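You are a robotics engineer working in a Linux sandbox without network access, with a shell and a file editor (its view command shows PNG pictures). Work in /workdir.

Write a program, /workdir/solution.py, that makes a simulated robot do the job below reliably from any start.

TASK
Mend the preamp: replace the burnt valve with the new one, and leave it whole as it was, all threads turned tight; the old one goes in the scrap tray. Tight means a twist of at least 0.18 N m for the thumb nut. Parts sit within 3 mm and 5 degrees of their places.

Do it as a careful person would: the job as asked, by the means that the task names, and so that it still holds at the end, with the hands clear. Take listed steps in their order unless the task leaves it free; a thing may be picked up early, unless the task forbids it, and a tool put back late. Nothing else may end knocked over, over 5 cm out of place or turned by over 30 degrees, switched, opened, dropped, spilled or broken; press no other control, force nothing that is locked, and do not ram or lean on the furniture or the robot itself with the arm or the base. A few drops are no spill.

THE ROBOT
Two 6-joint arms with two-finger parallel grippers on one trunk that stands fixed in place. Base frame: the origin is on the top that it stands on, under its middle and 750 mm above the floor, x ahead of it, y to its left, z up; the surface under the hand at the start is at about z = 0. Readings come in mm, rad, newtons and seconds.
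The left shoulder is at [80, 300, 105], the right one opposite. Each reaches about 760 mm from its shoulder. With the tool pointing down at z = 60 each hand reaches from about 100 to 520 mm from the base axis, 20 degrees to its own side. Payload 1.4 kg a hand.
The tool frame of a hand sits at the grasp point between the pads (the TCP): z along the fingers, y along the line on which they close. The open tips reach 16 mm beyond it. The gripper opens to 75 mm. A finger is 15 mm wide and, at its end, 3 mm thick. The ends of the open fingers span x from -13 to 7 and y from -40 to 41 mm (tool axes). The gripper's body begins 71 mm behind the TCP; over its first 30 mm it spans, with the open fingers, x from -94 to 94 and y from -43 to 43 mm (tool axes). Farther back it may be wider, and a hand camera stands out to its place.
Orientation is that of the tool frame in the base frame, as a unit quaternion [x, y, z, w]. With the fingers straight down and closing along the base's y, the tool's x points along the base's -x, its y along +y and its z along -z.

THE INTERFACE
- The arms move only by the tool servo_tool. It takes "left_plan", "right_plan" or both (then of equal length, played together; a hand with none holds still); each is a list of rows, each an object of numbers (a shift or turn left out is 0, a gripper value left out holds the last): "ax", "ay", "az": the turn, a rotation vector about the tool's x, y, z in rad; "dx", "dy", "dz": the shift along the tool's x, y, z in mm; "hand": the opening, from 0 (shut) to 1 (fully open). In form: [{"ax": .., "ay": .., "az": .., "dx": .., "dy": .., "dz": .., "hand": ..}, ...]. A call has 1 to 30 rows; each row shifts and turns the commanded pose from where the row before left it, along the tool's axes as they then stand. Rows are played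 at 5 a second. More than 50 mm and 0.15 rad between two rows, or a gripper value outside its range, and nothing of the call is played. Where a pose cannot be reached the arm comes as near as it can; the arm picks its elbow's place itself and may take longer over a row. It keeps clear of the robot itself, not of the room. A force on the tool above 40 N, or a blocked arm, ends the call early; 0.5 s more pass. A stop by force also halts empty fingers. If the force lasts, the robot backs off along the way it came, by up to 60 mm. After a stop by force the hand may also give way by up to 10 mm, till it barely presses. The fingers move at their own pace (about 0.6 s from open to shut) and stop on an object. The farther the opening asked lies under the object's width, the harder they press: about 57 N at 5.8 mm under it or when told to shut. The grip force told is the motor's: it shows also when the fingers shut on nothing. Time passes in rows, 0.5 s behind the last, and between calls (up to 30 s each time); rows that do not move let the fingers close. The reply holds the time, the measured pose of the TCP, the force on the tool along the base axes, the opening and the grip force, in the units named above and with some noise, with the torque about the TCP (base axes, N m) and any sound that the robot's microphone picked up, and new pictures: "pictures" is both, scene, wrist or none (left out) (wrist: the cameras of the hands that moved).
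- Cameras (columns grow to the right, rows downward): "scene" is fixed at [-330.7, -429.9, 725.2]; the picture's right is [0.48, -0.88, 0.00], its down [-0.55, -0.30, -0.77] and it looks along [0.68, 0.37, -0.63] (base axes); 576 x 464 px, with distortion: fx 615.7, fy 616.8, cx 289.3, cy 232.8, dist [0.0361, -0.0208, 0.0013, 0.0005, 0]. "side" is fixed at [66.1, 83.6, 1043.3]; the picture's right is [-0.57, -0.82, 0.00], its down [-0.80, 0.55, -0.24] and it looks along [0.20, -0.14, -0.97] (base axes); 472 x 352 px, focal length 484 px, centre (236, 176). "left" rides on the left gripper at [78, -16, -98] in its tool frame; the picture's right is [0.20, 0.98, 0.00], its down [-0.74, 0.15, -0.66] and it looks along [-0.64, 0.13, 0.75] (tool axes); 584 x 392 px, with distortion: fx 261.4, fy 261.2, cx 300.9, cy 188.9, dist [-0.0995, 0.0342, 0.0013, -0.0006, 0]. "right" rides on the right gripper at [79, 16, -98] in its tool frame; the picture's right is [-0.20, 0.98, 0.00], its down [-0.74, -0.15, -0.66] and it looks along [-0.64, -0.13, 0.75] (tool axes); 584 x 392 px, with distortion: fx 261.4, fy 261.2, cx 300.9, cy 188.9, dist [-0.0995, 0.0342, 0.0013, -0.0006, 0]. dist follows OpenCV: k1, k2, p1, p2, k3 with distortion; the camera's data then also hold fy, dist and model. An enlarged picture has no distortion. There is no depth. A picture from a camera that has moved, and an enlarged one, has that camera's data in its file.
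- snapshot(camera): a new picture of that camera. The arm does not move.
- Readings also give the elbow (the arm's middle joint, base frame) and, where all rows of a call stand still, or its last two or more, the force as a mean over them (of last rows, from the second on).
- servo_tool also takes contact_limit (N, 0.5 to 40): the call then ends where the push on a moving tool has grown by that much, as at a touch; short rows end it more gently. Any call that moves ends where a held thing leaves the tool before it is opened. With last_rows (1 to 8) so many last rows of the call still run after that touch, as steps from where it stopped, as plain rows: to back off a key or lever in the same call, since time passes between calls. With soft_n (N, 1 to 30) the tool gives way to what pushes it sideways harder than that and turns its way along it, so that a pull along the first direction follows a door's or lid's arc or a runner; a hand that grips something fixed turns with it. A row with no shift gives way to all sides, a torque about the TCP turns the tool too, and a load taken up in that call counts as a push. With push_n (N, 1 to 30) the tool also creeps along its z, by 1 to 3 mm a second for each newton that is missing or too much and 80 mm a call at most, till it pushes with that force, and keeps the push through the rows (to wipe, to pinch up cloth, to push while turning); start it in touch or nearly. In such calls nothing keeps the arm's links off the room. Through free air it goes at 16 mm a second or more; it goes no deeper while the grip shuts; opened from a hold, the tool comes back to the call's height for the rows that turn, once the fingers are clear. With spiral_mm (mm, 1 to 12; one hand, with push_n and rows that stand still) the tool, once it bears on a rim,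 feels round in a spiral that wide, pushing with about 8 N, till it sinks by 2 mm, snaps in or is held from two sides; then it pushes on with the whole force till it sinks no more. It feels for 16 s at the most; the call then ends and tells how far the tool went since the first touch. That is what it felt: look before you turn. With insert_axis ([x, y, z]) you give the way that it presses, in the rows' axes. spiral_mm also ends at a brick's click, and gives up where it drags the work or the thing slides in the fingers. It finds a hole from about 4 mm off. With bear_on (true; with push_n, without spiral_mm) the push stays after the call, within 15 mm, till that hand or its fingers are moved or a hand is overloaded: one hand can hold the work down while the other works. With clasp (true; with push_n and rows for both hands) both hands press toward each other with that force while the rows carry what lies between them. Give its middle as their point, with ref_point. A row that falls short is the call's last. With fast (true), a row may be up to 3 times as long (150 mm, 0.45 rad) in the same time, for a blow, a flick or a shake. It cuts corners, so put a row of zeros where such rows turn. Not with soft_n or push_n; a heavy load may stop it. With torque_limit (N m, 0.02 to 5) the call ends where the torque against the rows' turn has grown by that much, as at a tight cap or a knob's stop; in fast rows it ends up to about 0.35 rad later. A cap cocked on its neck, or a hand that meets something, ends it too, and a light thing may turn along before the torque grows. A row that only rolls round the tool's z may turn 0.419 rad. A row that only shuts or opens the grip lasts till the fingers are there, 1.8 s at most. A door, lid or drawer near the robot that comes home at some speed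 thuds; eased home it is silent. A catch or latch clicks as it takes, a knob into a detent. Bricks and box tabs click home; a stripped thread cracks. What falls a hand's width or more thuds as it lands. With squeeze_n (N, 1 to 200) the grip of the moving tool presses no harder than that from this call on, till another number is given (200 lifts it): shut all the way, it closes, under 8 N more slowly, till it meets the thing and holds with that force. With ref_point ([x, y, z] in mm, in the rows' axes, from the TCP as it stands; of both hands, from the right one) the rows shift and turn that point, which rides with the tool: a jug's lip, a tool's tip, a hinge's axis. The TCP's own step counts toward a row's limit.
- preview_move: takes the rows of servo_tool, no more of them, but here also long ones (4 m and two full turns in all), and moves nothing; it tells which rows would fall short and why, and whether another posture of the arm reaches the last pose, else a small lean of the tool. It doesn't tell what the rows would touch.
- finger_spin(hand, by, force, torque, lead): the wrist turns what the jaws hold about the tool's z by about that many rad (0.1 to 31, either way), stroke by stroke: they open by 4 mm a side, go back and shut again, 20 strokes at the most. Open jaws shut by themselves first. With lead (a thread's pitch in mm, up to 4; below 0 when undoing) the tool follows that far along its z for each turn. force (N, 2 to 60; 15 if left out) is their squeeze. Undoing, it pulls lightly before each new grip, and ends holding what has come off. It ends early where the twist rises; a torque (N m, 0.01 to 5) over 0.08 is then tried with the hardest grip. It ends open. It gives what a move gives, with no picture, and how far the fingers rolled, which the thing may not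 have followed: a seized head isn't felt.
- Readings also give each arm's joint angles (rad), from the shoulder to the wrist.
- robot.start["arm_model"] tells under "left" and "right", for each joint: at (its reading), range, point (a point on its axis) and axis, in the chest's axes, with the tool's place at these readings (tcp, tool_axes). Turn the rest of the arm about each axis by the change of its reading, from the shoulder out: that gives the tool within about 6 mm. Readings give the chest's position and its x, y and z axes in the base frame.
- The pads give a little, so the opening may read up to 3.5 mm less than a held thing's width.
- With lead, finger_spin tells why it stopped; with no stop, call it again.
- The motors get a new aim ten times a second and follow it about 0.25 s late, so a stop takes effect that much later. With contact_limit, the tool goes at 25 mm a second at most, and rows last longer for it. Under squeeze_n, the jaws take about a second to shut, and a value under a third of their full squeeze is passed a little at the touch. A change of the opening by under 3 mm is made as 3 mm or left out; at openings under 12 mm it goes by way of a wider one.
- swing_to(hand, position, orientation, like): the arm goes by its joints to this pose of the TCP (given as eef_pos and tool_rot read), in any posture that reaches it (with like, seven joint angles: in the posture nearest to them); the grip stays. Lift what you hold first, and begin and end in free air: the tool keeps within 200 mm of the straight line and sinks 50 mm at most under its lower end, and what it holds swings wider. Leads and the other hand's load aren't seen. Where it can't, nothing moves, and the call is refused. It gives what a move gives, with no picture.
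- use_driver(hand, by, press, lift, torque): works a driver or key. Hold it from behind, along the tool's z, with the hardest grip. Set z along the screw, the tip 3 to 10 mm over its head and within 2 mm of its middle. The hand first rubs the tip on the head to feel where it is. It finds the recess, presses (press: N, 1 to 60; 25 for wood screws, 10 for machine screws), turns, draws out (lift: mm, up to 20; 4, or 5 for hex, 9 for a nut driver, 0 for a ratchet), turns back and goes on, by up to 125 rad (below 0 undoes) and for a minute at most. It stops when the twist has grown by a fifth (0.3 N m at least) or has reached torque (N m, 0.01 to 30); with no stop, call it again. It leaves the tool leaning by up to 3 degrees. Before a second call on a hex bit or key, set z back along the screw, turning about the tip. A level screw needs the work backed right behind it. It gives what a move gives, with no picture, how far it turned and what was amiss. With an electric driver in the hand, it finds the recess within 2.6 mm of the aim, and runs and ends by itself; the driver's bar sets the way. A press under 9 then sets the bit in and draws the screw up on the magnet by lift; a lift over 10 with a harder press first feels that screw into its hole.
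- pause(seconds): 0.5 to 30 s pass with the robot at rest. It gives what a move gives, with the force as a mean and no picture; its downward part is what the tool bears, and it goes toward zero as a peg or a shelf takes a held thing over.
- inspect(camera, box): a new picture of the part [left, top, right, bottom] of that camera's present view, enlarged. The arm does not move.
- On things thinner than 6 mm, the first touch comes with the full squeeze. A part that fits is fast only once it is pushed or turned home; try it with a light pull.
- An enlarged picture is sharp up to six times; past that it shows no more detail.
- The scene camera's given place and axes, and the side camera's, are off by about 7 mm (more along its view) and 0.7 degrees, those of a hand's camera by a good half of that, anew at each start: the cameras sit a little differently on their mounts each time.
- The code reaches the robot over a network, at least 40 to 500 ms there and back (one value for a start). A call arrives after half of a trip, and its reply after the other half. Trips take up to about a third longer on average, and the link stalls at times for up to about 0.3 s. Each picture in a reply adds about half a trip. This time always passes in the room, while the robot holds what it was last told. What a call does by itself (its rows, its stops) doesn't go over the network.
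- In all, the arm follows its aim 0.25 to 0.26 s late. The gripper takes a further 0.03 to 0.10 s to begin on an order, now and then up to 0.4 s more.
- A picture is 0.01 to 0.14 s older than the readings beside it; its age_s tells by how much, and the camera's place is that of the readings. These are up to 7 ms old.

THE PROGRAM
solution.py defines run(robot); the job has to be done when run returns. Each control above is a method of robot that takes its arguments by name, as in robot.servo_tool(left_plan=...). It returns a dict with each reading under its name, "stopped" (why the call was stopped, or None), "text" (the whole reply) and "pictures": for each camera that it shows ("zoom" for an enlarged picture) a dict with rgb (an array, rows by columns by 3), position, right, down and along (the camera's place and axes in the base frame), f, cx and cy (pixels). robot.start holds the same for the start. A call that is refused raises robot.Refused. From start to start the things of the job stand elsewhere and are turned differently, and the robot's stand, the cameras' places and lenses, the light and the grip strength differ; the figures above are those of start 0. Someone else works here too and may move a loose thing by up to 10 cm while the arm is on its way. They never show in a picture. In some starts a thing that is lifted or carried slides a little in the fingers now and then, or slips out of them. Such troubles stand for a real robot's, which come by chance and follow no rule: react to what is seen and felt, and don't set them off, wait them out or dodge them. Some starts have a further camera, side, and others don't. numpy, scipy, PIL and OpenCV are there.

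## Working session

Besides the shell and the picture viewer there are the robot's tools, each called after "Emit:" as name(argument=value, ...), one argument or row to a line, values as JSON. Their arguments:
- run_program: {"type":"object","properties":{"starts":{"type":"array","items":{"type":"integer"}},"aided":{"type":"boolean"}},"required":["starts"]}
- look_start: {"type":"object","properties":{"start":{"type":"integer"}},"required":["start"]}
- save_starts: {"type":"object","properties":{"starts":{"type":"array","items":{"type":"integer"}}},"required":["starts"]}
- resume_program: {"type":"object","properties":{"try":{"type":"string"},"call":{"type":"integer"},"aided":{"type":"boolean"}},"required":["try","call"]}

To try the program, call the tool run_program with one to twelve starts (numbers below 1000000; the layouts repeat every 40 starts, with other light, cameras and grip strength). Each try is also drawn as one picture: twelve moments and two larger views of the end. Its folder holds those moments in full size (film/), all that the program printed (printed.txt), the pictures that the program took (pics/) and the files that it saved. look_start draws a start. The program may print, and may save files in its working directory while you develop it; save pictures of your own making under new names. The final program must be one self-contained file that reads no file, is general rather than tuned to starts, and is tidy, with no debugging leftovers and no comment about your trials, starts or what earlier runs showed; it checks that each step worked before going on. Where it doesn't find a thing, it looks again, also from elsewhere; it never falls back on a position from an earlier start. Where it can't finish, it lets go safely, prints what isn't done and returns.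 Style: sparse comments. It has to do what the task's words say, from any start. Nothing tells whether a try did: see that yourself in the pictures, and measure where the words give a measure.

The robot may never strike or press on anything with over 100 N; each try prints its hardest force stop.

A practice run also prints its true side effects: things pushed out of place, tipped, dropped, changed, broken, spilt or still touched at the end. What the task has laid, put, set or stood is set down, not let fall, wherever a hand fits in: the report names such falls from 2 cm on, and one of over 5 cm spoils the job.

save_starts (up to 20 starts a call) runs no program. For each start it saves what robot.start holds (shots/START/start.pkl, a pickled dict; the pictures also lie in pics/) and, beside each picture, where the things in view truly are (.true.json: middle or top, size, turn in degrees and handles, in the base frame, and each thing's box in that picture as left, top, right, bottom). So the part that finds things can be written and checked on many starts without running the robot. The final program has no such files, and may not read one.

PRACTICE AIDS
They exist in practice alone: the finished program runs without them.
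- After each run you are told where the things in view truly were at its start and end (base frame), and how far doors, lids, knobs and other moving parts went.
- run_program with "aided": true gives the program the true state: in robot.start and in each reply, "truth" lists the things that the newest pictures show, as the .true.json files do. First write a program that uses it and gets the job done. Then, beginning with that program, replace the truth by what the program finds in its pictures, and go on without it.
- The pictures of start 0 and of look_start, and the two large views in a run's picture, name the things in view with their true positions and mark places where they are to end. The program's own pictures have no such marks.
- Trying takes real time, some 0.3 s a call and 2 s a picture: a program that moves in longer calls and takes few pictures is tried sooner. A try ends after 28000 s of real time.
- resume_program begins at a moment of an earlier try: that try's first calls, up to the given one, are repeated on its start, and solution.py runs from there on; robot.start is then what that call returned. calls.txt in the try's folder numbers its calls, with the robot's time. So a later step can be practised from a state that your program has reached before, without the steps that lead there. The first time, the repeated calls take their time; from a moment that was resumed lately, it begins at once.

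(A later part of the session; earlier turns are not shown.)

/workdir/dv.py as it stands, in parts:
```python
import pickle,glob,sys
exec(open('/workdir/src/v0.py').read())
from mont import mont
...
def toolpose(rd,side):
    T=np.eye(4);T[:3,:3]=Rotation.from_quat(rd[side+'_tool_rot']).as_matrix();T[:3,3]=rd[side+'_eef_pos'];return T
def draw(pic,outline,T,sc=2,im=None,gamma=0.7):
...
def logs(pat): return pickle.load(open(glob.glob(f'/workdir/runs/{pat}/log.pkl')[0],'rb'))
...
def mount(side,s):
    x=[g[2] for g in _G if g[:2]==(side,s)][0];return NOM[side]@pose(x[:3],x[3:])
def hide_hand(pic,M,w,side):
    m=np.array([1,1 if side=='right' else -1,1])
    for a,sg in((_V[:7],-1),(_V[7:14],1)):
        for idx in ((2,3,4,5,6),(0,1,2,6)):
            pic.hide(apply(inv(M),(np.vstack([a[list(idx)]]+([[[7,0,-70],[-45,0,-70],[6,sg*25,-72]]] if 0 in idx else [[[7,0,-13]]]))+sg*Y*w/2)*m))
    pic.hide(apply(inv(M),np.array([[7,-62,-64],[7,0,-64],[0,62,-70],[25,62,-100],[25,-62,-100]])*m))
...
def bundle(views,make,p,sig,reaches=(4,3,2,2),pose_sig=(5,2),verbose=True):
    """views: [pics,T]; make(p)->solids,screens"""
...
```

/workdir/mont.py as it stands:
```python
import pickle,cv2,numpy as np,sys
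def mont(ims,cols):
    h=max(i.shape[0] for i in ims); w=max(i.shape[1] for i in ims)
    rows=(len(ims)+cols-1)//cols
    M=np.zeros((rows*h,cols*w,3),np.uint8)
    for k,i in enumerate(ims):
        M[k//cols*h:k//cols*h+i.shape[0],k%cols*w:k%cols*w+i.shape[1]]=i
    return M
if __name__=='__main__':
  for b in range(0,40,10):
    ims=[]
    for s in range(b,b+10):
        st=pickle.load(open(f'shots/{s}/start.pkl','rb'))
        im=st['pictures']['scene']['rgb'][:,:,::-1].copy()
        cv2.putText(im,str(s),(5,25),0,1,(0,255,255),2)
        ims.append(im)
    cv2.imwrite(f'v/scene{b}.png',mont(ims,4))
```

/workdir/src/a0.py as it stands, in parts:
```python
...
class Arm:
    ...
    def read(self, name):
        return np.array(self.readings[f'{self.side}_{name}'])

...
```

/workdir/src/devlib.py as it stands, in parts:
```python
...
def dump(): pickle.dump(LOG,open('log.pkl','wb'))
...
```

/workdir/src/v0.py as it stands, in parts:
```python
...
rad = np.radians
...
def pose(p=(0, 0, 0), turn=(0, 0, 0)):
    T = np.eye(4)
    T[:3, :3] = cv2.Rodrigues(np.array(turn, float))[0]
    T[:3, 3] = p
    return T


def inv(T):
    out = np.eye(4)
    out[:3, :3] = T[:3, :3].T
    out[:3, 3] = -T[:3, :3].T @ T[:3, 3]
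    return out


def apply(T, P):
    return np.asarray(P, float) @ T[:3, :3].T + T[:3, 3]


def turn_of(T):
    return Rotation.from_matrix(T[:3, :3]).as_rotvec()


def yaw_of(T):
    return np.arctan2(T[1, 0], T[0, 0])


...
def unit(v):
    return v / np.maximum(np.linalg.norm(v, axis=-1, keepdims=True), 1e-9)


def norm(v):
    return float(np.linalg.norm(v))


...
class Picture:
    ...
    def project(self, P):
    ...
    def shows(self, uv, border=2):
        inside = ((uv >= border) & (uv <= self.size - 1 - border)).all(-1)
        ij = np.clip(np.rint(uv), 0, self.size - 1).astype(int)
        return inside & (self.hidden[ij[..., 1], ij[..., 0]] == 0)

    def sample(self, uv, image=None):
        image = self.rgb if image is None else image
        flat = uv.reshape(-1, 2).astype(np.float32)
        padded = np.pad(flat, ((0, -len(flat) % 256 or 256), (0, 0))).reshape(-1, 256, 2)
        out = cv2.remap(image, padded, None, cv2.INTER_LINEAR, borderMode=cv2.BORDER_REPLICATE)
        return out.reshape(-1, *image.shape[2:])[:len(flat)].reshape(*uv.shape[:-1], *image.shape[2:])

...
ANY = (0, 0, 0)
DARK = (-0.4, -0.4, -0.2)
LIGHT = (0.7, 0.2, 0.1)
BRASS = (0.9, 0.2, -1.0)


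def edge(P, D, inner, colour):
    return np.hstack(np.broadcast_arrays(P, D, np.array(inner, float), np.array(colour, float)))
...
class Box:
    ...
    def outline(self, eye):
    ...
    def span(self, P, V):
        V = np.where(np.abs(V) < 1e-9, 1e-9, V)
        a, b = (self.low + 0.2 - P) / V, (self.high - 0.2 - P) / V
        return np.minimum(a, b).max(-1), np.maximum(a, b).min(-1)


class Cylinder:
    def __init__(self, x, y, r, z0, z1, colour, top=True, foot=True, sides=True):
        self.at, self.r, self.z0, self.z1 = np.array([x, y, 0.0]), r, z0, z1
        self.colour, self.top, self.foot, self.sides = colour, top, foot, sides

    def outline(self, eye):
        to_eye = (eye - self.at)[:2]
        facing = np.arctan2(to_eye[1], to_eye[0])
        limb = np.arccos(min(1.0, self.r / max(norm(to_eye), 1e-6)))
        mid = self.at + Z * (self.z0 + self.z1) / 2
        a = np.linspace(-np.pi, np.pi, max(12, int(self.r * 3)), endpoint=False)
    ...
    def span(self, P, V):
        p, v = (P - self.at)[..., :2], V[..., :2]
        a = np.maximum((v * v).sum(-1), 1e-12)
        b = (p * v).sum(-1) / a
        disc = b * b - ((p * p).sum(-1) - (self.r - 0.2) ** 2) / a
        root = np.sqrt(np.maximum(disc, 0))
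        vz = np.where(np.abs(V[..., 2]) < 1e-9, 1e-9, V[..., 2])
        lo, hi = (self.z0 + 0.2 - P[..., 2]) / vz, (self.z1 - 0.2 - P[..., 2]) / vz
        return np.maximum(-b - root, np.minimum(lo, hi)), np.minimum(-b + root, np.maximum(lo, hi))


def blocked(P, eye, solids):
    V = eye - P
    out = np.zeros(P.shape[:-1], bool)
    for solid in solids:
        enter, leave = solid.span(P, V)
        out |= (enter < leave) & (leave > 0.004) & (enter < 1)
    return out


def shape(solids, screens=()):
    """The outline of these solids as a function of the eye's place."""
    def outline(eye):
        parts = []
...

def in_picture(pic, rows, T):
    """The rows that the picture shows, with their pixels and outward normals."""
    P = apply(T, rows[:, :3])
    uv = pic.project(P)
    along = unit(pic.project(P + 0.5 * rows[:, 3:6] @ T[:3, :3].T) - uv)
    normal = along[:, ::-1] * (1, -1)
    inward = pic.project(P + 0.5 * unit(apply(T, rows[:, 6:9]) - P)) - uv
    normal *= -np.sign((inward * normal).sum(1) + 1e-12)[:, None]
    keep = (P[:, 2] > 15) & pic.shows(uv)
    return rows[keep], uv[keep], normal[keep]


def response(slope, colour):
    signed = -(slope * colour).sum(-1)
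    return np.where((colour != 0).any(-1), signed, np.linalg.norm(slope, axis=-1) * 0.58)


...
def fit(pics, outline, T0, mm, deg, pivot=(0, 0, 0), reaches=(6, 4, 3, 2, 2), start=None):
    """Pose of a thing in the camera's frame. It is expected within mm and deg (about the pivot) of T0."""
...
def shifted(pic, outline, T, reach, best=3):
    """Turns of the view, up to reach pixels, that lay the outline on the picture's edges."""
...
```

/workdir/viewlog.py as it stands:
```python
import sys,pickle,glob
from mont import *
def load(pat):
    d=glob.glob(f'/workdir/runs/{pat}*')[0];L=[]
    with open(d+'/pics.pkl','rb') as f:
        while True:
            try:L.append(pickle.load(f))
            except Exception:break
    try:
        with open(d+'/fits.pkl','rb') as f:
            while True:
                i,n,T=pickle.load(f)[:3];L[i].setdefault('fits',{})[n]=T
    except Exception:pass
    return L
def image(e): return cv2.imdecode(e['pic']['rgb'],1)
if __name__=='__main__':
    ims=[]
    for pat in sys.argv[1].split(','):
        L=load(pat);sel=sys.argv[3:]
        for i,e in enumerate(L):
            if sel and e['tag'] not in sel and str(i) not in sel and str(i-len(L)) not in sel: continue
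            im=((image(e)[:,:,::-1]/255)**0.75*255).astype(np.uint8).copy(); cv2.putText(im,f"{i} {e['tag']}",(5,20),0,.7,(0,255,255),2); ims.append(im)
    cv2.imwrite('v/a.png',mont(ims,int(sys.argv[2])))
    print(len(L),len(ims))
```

View /workdir/v/a.png

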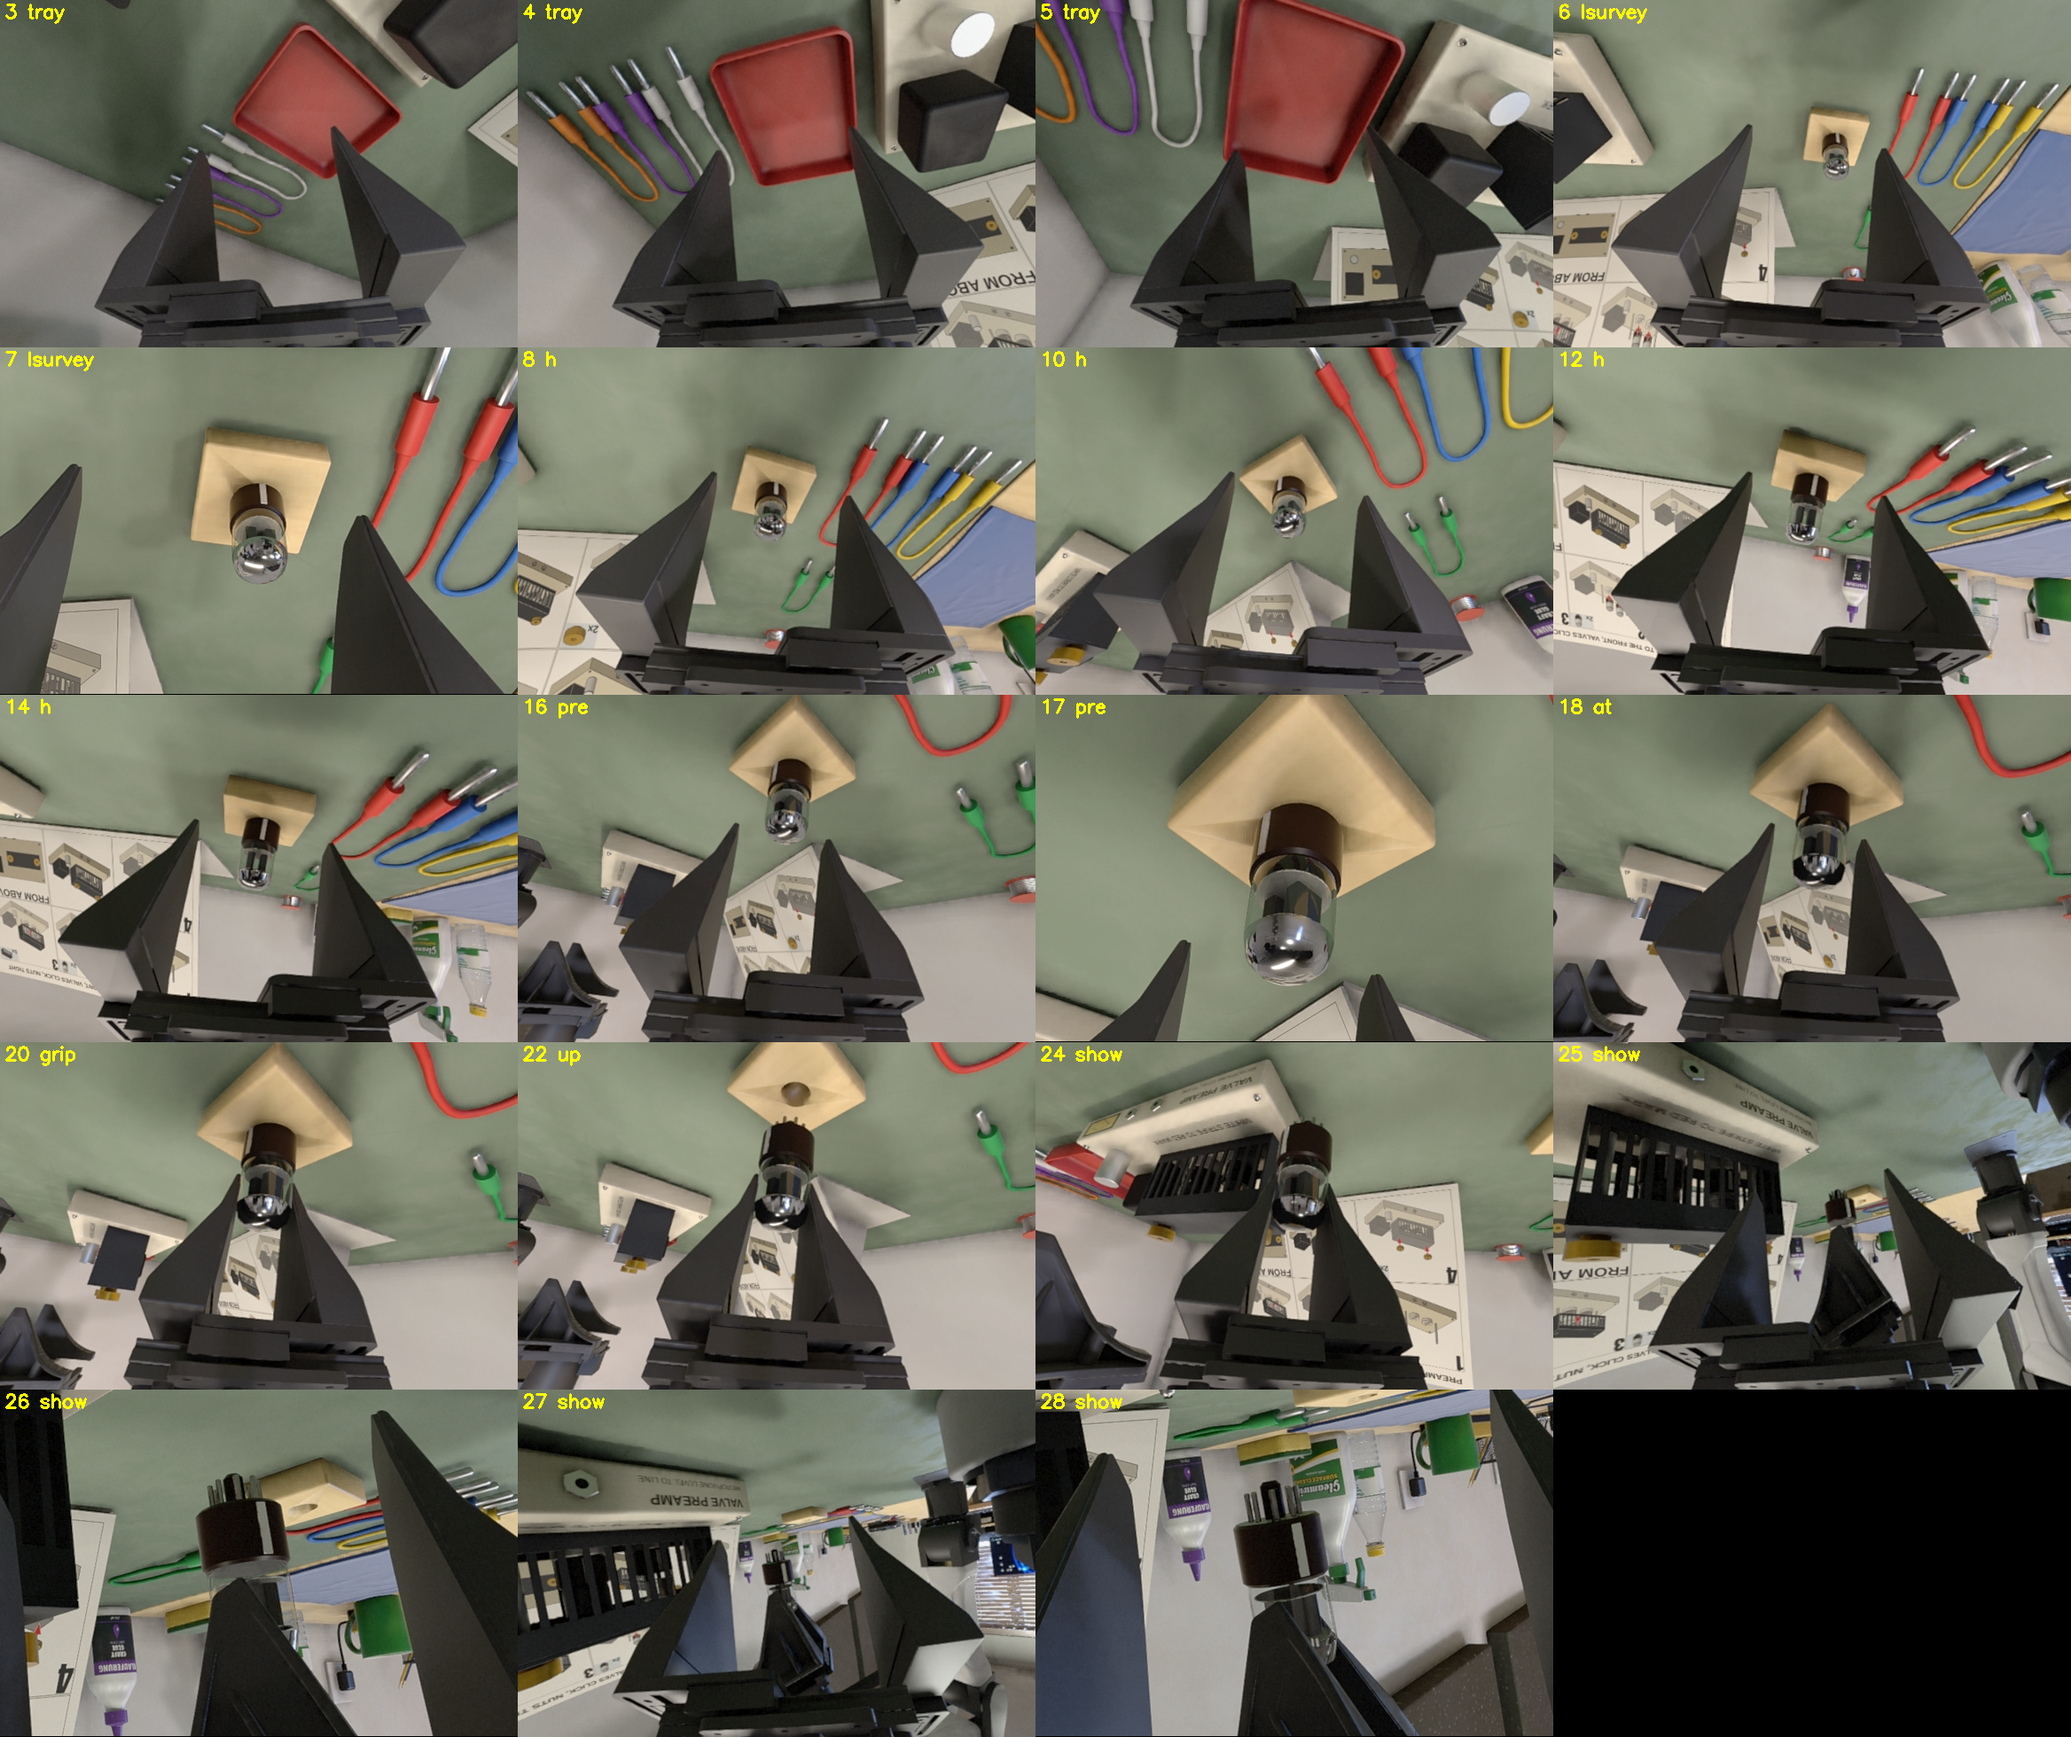

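```bash
cd /workdir && cat >> dv.py <<'EOF'
import viewlog
def getpic(e):
    p=object.__new__(Picture);p.__dict__.update(e['pic']);p.rgb=cv2.imdecode(e['pic']['rgb'],1).astype(np.float32);p.hidden=cv2.imdecode(e['pic']['hidden'],0);return p
def load(pat):
    L=viewlog.load(pat)
    return L
def crop(im,pic,T,P,half,sc):
    u,v=(pic.project(apply(T,P))*sc).astype(int);h=int(half*sc)
    im=cv2.copyMakeBorder(im,h,h,h,h,cv2.BORDER_CONSTANT);return im[v:v+2*h,u:u+2*h]
EOF
python3 - <<'EOF'
from dv import *
L=load('009_start8')
WOOD=(0.9,0.1,-0.6)
views=[[[getpic(L[i]),getpic(L[i+1])],L[i]['fits']['holder']] for i in (6,8,10,12,14,16,18,20)]
def make(p): return [Box((-35,-35,p[0]),(35,35,20),WOOD,p[1],creases=False),Cylinder(0,0,p[2],p[3],p[4],DARK,top=False)],[Cylinder(0,0,14.5,40,90,ANY)]
p=bundle(views,make,[0,1.5,16,20,40],[1,1,1,1,.01],reaches=(6,4,3,2,2))
ims=[]
for k in (0,2,3,5):
    pics,T=views[k];sol=make(p)[0]+[Cylinder(0,0,14.3,40,78,ANY)]
    ims.append(crop(draw(pics[1],shape(sol),T,sc=3),pics[1],T,(0,0,42),125 if k==5 else 100,3))
pickle.dump([v[1] for v in views],open('hold.pkl','wb'))
cv2.imwrite('v/a.png',mont([cv2.resize(i,(600,600)) for i in ims],4))
EOF
```

```text
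mad 0.17332208406641283 
 [ 0.28  1.76 15.52 20.47 40.  ] 
 [0.08 0.12 0.02 0.05 0.  ]
```

View /workdir/v/a.png

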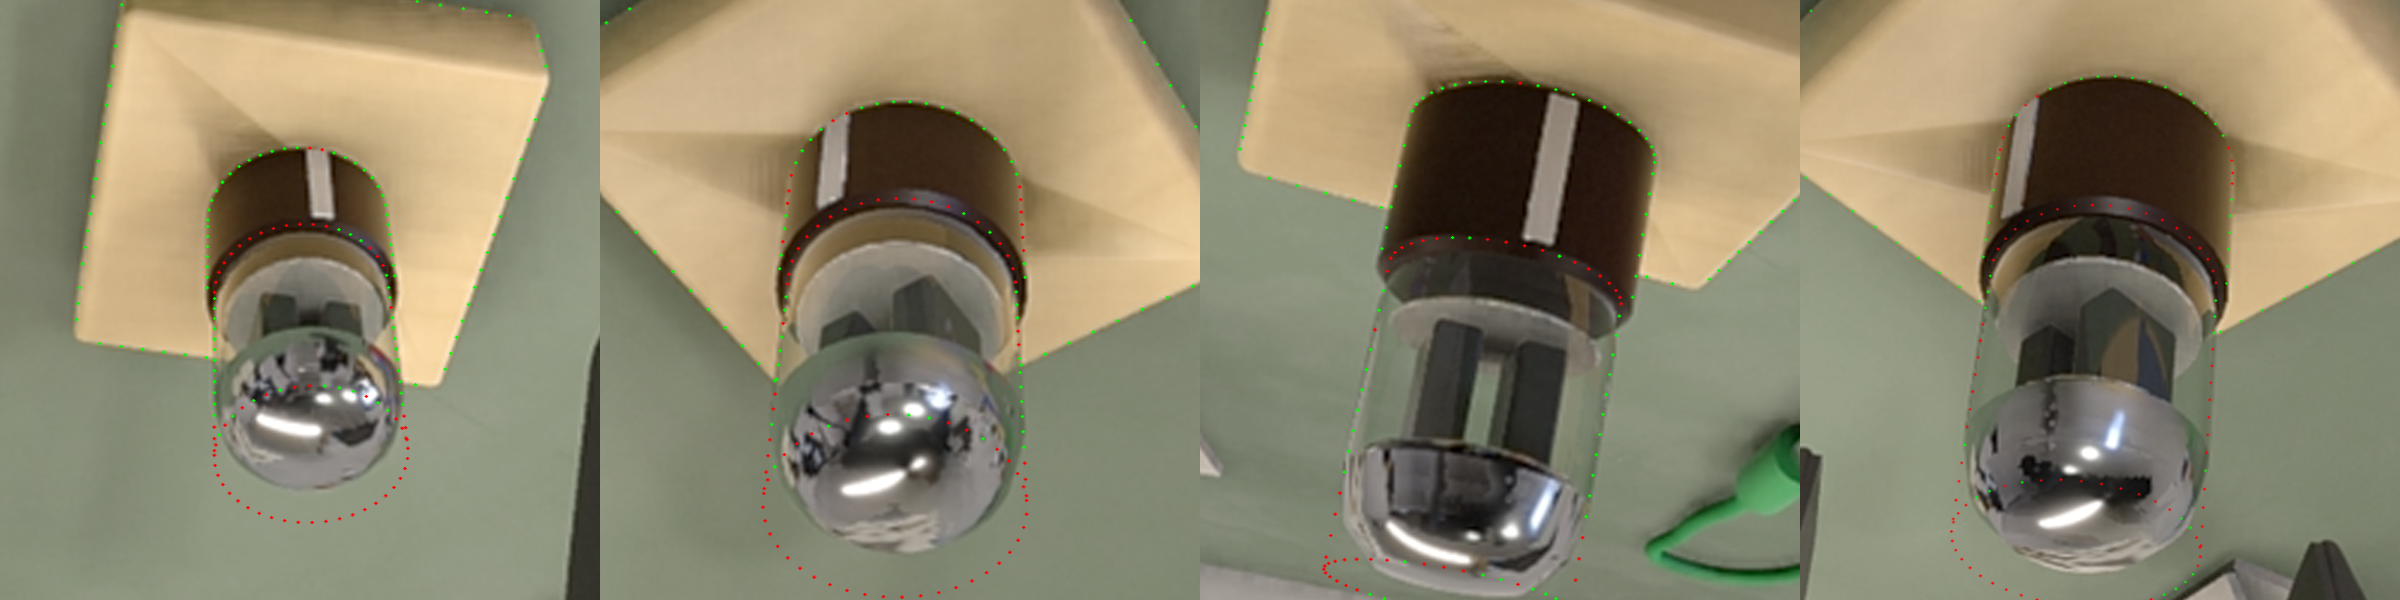

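```bash
cd /workdir && python3 - <<'EOF'
s=open('src/v0.py').read()
s=s.replace('''BRASS = (0.9, 0.2, -1.0)
''','''BRASS = (0.9, 0.2, -1.0)
WOOD = (0.9, 0.1, -0.6)
RED = (0.9, -0.9, 0)
''')
s=s.replace('''        return np.minimum(a, b).max(-1), np.maximum(a, b).min(-1)
''','''        return np.minimum(a, b).max(-1), np.maximum(a, b).min(-1)

    def gap(self, P):
        out = np.maximum(self.low - P, P - self.high)
        return np.linalg.norm(np.maximum(out, 0), axis=-1) + np.minimum(out.max(-1), 0)

    def points(self):
        sides = [np.linspace(a, b, int((b - a) / 30) + 2) for a, b in zip(self.low, self.high)]
        return np.stack(np.meshgrid(*sides), -1).reshape(-1, 3)

    def moved(self, by):
        return Box(self.low + by, self.high + by, self.colour, self.r, self.creases, self.foot)
''')
s=s.replace('''np.minimum(-b + root, np.maximum(lo, hi))
''','''np.minimum(-b + root, np.maximum(lo, hi))

    def gap(self, P):
        out = np.stack([np.linalg.norm((P - self.at)[..., :2], axis=-1) - self.r,
                        np.maximum(self.z0 - P[..., 2], P[..., 2] - self.z1)], -1)
        return np.linalg.norm(np.maximum(out, 0), axis=-1) + np.minimum(out.max(-1), 0)

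    def points(self):
        return np.array([self.at + (self.r * np.cos(a), self.r * np.sin(a), z)
                         for a in np.arange(12) * np.pi / 6 for z in (self.z0, self.z1)])

    def moved(self, by):
        return Cylinder(*(self.at + by)[:2], self.r, self.z0 + by[2], self.z1 + by[2], self.colour,
                        self.top, self.foot, self.sides)
''')
a=s.index("def in_picture");b=s.index("def response")
s=s[:a]+'''def drawn(pic, rows, T):
    """The pixels of an outline's points and its outward normals there."""
    P = apply(T, rows[:, :3])
    uv = pic.project(P)
    along = unit(pic.project(P + 0.5 * rows[:, 3:6] @ T[:3, :3].T) - uv)
    normal = along[:, ::-1] * (1, -1)
    inward = pic.project(P + 0.5 * unit(apply(T, rows[:, 6:9]) - P)) - uv
    return uv, normal * -np.sign((inward * normal).sum(1) + 1e-12)[:, None]


def in_picture(pic, rows, T):
    uv, normal = drawn(pic, rows, T)
    keep = (apply(T, rows[:, :3])[:, 2] > 15) & pic.shows(uv)
    return rows[keep], uv[keep], normal[keep]


'''+s[b:]
s+='''

def match(pic, outline, T0, mm, deg, reach=12, pivot=(0, 0, 0)):
    starts = shifted(pic, outline, T0, reach, 2 + reach // 20)
    return max((fit([pic], outline, T0, mm, deg, pivot, (8, 6, 4, 3, 2, 2), T) for T in starts),
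               key=lambda f: f.count)


def search(pic, camera, outline, centre, span, turns, step=6.0, best=6):
    """Likely poses of a thing that rests, turned in one of these ways, within span of centre."""
    soft = cv2.GaussianBlur(np.sqrt(pic.rgb), (0, 0), step / 2.2)
    view, found = inv(camera), []
    s = np.arange(-45, 45, step) + step / 2
    shifts = np.stack(np.meshgrid(s, s, 0), -1).reshape(-1, 3)
    tiles = np.arange(-(span // 90), span // 90 + 1) * 90.0
    for tile in np.stack(np.meshgrid(tiles, tiles, 0), -1).reshape(-1, 3):
        for turn in turns:
            T = pose(centre + tile) @ turn
            rows = outline(apply(inv(T), camera[:3, 3]))
            rows = rows[::len(rows) // 70 + 1]
            normal = drawn(pic, rows, view @ T)[1] * step * 0.7
            uv = pic.project(apply(view, apply(T, rows[:, :3]) + shifts[:, None]))
            slope = pic.sample(uv + normal, soft) - pic.sample(uv - normal, soft)
            clear = np.clip(response(slope, rows[:, 9:]) * np.where(rows[:, 9:].any(1), 1, 0.4), -1, 2)
            shown = pic.shows(uv)
            score = (clear * shown).sum(1) / (0.7 * shown.sum(1) + 0.3 * len(rows))
            found += [(score[k], pose(shifts[k]) @ T) for k in np.argsort(-score)[:8]]
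    out = []
    for _, T in sorted(found, key=lambda f: -f[0]):
        if len(out) < best and all(norm((T - U)[:3, 3]) > 2.5 * step or norm(turn_of(inv(T) @ U)) > 0.2 for U in out):
            out.append(T)
    return out
'''
open('src/v0.py','w').write(s)
EOF
cat > t_search.py <<'EOF'
from dv import *
import time
BODY=[Box((-130,-75,2),(130,75,36),LIGHT,2.7,creases=False,foot=False),Box((62.4,-4.7,30),(120,59.9,87.8),DARK,6,creases=False,foot=False),Cylinder(91,-42.2,12,36,76.5,ANY,foot=False,sides=False),Box((-114.9,-27.8,35.9),(34.9,27.8,114),DARK)]+[Cylinder(x,0,13.0,119.2,129.1,BRASS) for x in (-101,21)]
TRAY=[Box((-60,-75,0),(60,75,30),RED,2.5,creases=False)]
HOLD=[Box((-35,-35,0),(35,35,20),WOOD,1.7,creases=False),Cylinder(0,0,15.5,20.4,39,DARK,top=False)]
def go(pic,cam,out,centre,span,yaws,name):
    t=time.time();c=search(pic,cam,out,np.array(centre,float),span,[pose(turn=Z*rad(a)) for a in yaws]);t1=time.time()-t
    fs=[fit([pic],out,inv(cam)@T,12,4,reaches=(14,10,8,6,4,3,2,2)) for T in c]
    print(name,'%.1f %.1f'%(t1,time.time()-t),' '.join('%.2f/%d'%(f.share,f.count) for f in fs),(cam@max(fs,key=lambda f:f.count).T)[:3,3])
    return max(fs,key=lambda f:f.count)
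if __name__=='__main__':
  for s in (1,2,8,9):
    L=logs(f'005_start{s}')
    for i in (16,17):
        e=L[i];pic=Picture(e['pic']);M=mount('right',s);hide_hand(pic,M,75,'right');cam=toolpose(e['read'],'right')@M
        f=go(pic,cam,shape(BODY),(270,-160,0),90,range(-130,-49,5),f'pre {s} {i}')
        W=cam@f.T;W0=pose((W[0,3],W[1,3],0),Z*yaw_of(W));cam=W0@inv(f.T)
        go(pic,cam,shape(TRAY),(290,-380,0),90,range(0,180,7),'   tray')
  L=load('009_start8')
  for i in (6,8,12,3,4):
    e=L[i];pic=getpic(e);cam=e['tool']@e['mount']
    if i>5:go(pic,cam,shape(HOLD,[Cylinder(0,0,14,39,76,ANY)]),(280,180,0),180,range(0,90,13),'holder')
    else:go(pic,cam,shape(TRAY),(290,-380,0),90,range(0,180,7),'   tray')
EOF
python3 t_search.py
```

```text
pre 1 16 0.8 1.1 0.96/373 0.96/373 0.26/108 0.28/103 0.96/373 0.31/99 [ 266.21 -135.74    6.56]
   tray 0.7 0.8 0.91/111 0.92/112 0.92/112 0.49/52 0.48/51 0.53/64 [ 300.09 -358.64   -0.81]
pre 1 17 0.8 1.1 0.96/325 0.96/324 0.96/324 0.33/116 0.45/103 0.25/78 [ 262.74 -128.28    6.16]
   tray 0.7 0.7 0.93/87 0.91/86 0.94/88 0.67/64 0.68/65 0.68/65 [ 298.17 -353.63   -3.41]
pre 2 16 0.8 1.0 0.94/285 0.93/284 0.94/285 0.33/95 0.29/86 0.22/82 [ 301.55 -140.71    2.06]
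   tray 0.7 0.8 0.90/123 0.90/122 0.91/124 0.90/123 0.85/116 0.61/66 [ 309.97 -373.2    -0.49]
pre 2 17 0.8 1.0 0.90/217 0.90/217 0.90/217 0.41/99 0.42/90 0.37/84 [ 301.   -138.39    2.54]
   tray 0.7 0.8 0.93/91 0.93/90 0.93/91 0.65/64 0.66/63 0.66/63 [ 311.17 -373.16   -3.78]
pre 8 16 0.8 1.1 0.94/297 0.26/87 0.95/298 0.33/103 0.28/92 0.29/88 [ 274.12 -165.18   -1.92]
   tray 0.7 0.8 0.88/119 0.88/120 0.88/119 0.65/72 0.64/70 0.82/111 [ 307.57 -380.96   -1.55]
pre 8 17 0.8 1.0 0.94/271 0.37/99 0.39/91 0.36/110 0.93/268 0.38/103 [ 279.   -164.19    1.13]
   tray 0.7 0.8 0.85/83 0.86/84 0.85/83 0.66/67 0.66/67 0.77/75 [ 314.01 -382.48   -3.03]
pre 9 16 0.8 1.1 0.96/292 0.41/110 0.96/293 0.43/142 0.31/105 0.28/107 [ 301.87 -144.74    2.56]
   tray 0.7 0.8 0.91/120 0.92/121 0.91/120 0.62/76 0.50/55 0.48/65 [ 299.28 -367.01   -1.03]
pre 9 17 0.8 1.1 0.96/235 0.96/235 0.96/235 0.44/91 0.32/111 0.33/112 [ 300.73 -143.1     1.14]
   tray 0.7 0.8 0.98/96 0.97/95 0.97/95 0.66/67 0.65/66 0.67/66 [ 299.12 -366.96   -2.47]
holder 0.4 0.5 0.59/58 0.61/59 0.97/94 0.97/95 0.94/92 0.96/93 [299.89 224.61  -2.59]
holder 0.4 0.5 0.98/95 0.99/95 0.98/95 0.99/95 0.98/96 0.98/95 [299.97 224.13   1.44]
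holder 0.4 0.6 0.96/93 0.96/93 0.96/93 0.96/93 0.61/59 0.55/53 [302.32 234.95  -0.57]
   tray 0.7 0.8 0.86/107 0.59/72 0.50/65 0.49/55 0.86/107 0.43/49 [ 307.7  -364.56   -0.09]
   tray 0.7 0.8 0.87/105 0.87/105 0.39/49 0.87/105 0.42/53 0.44/36 [ 307.99 -364.45    0.82]
```

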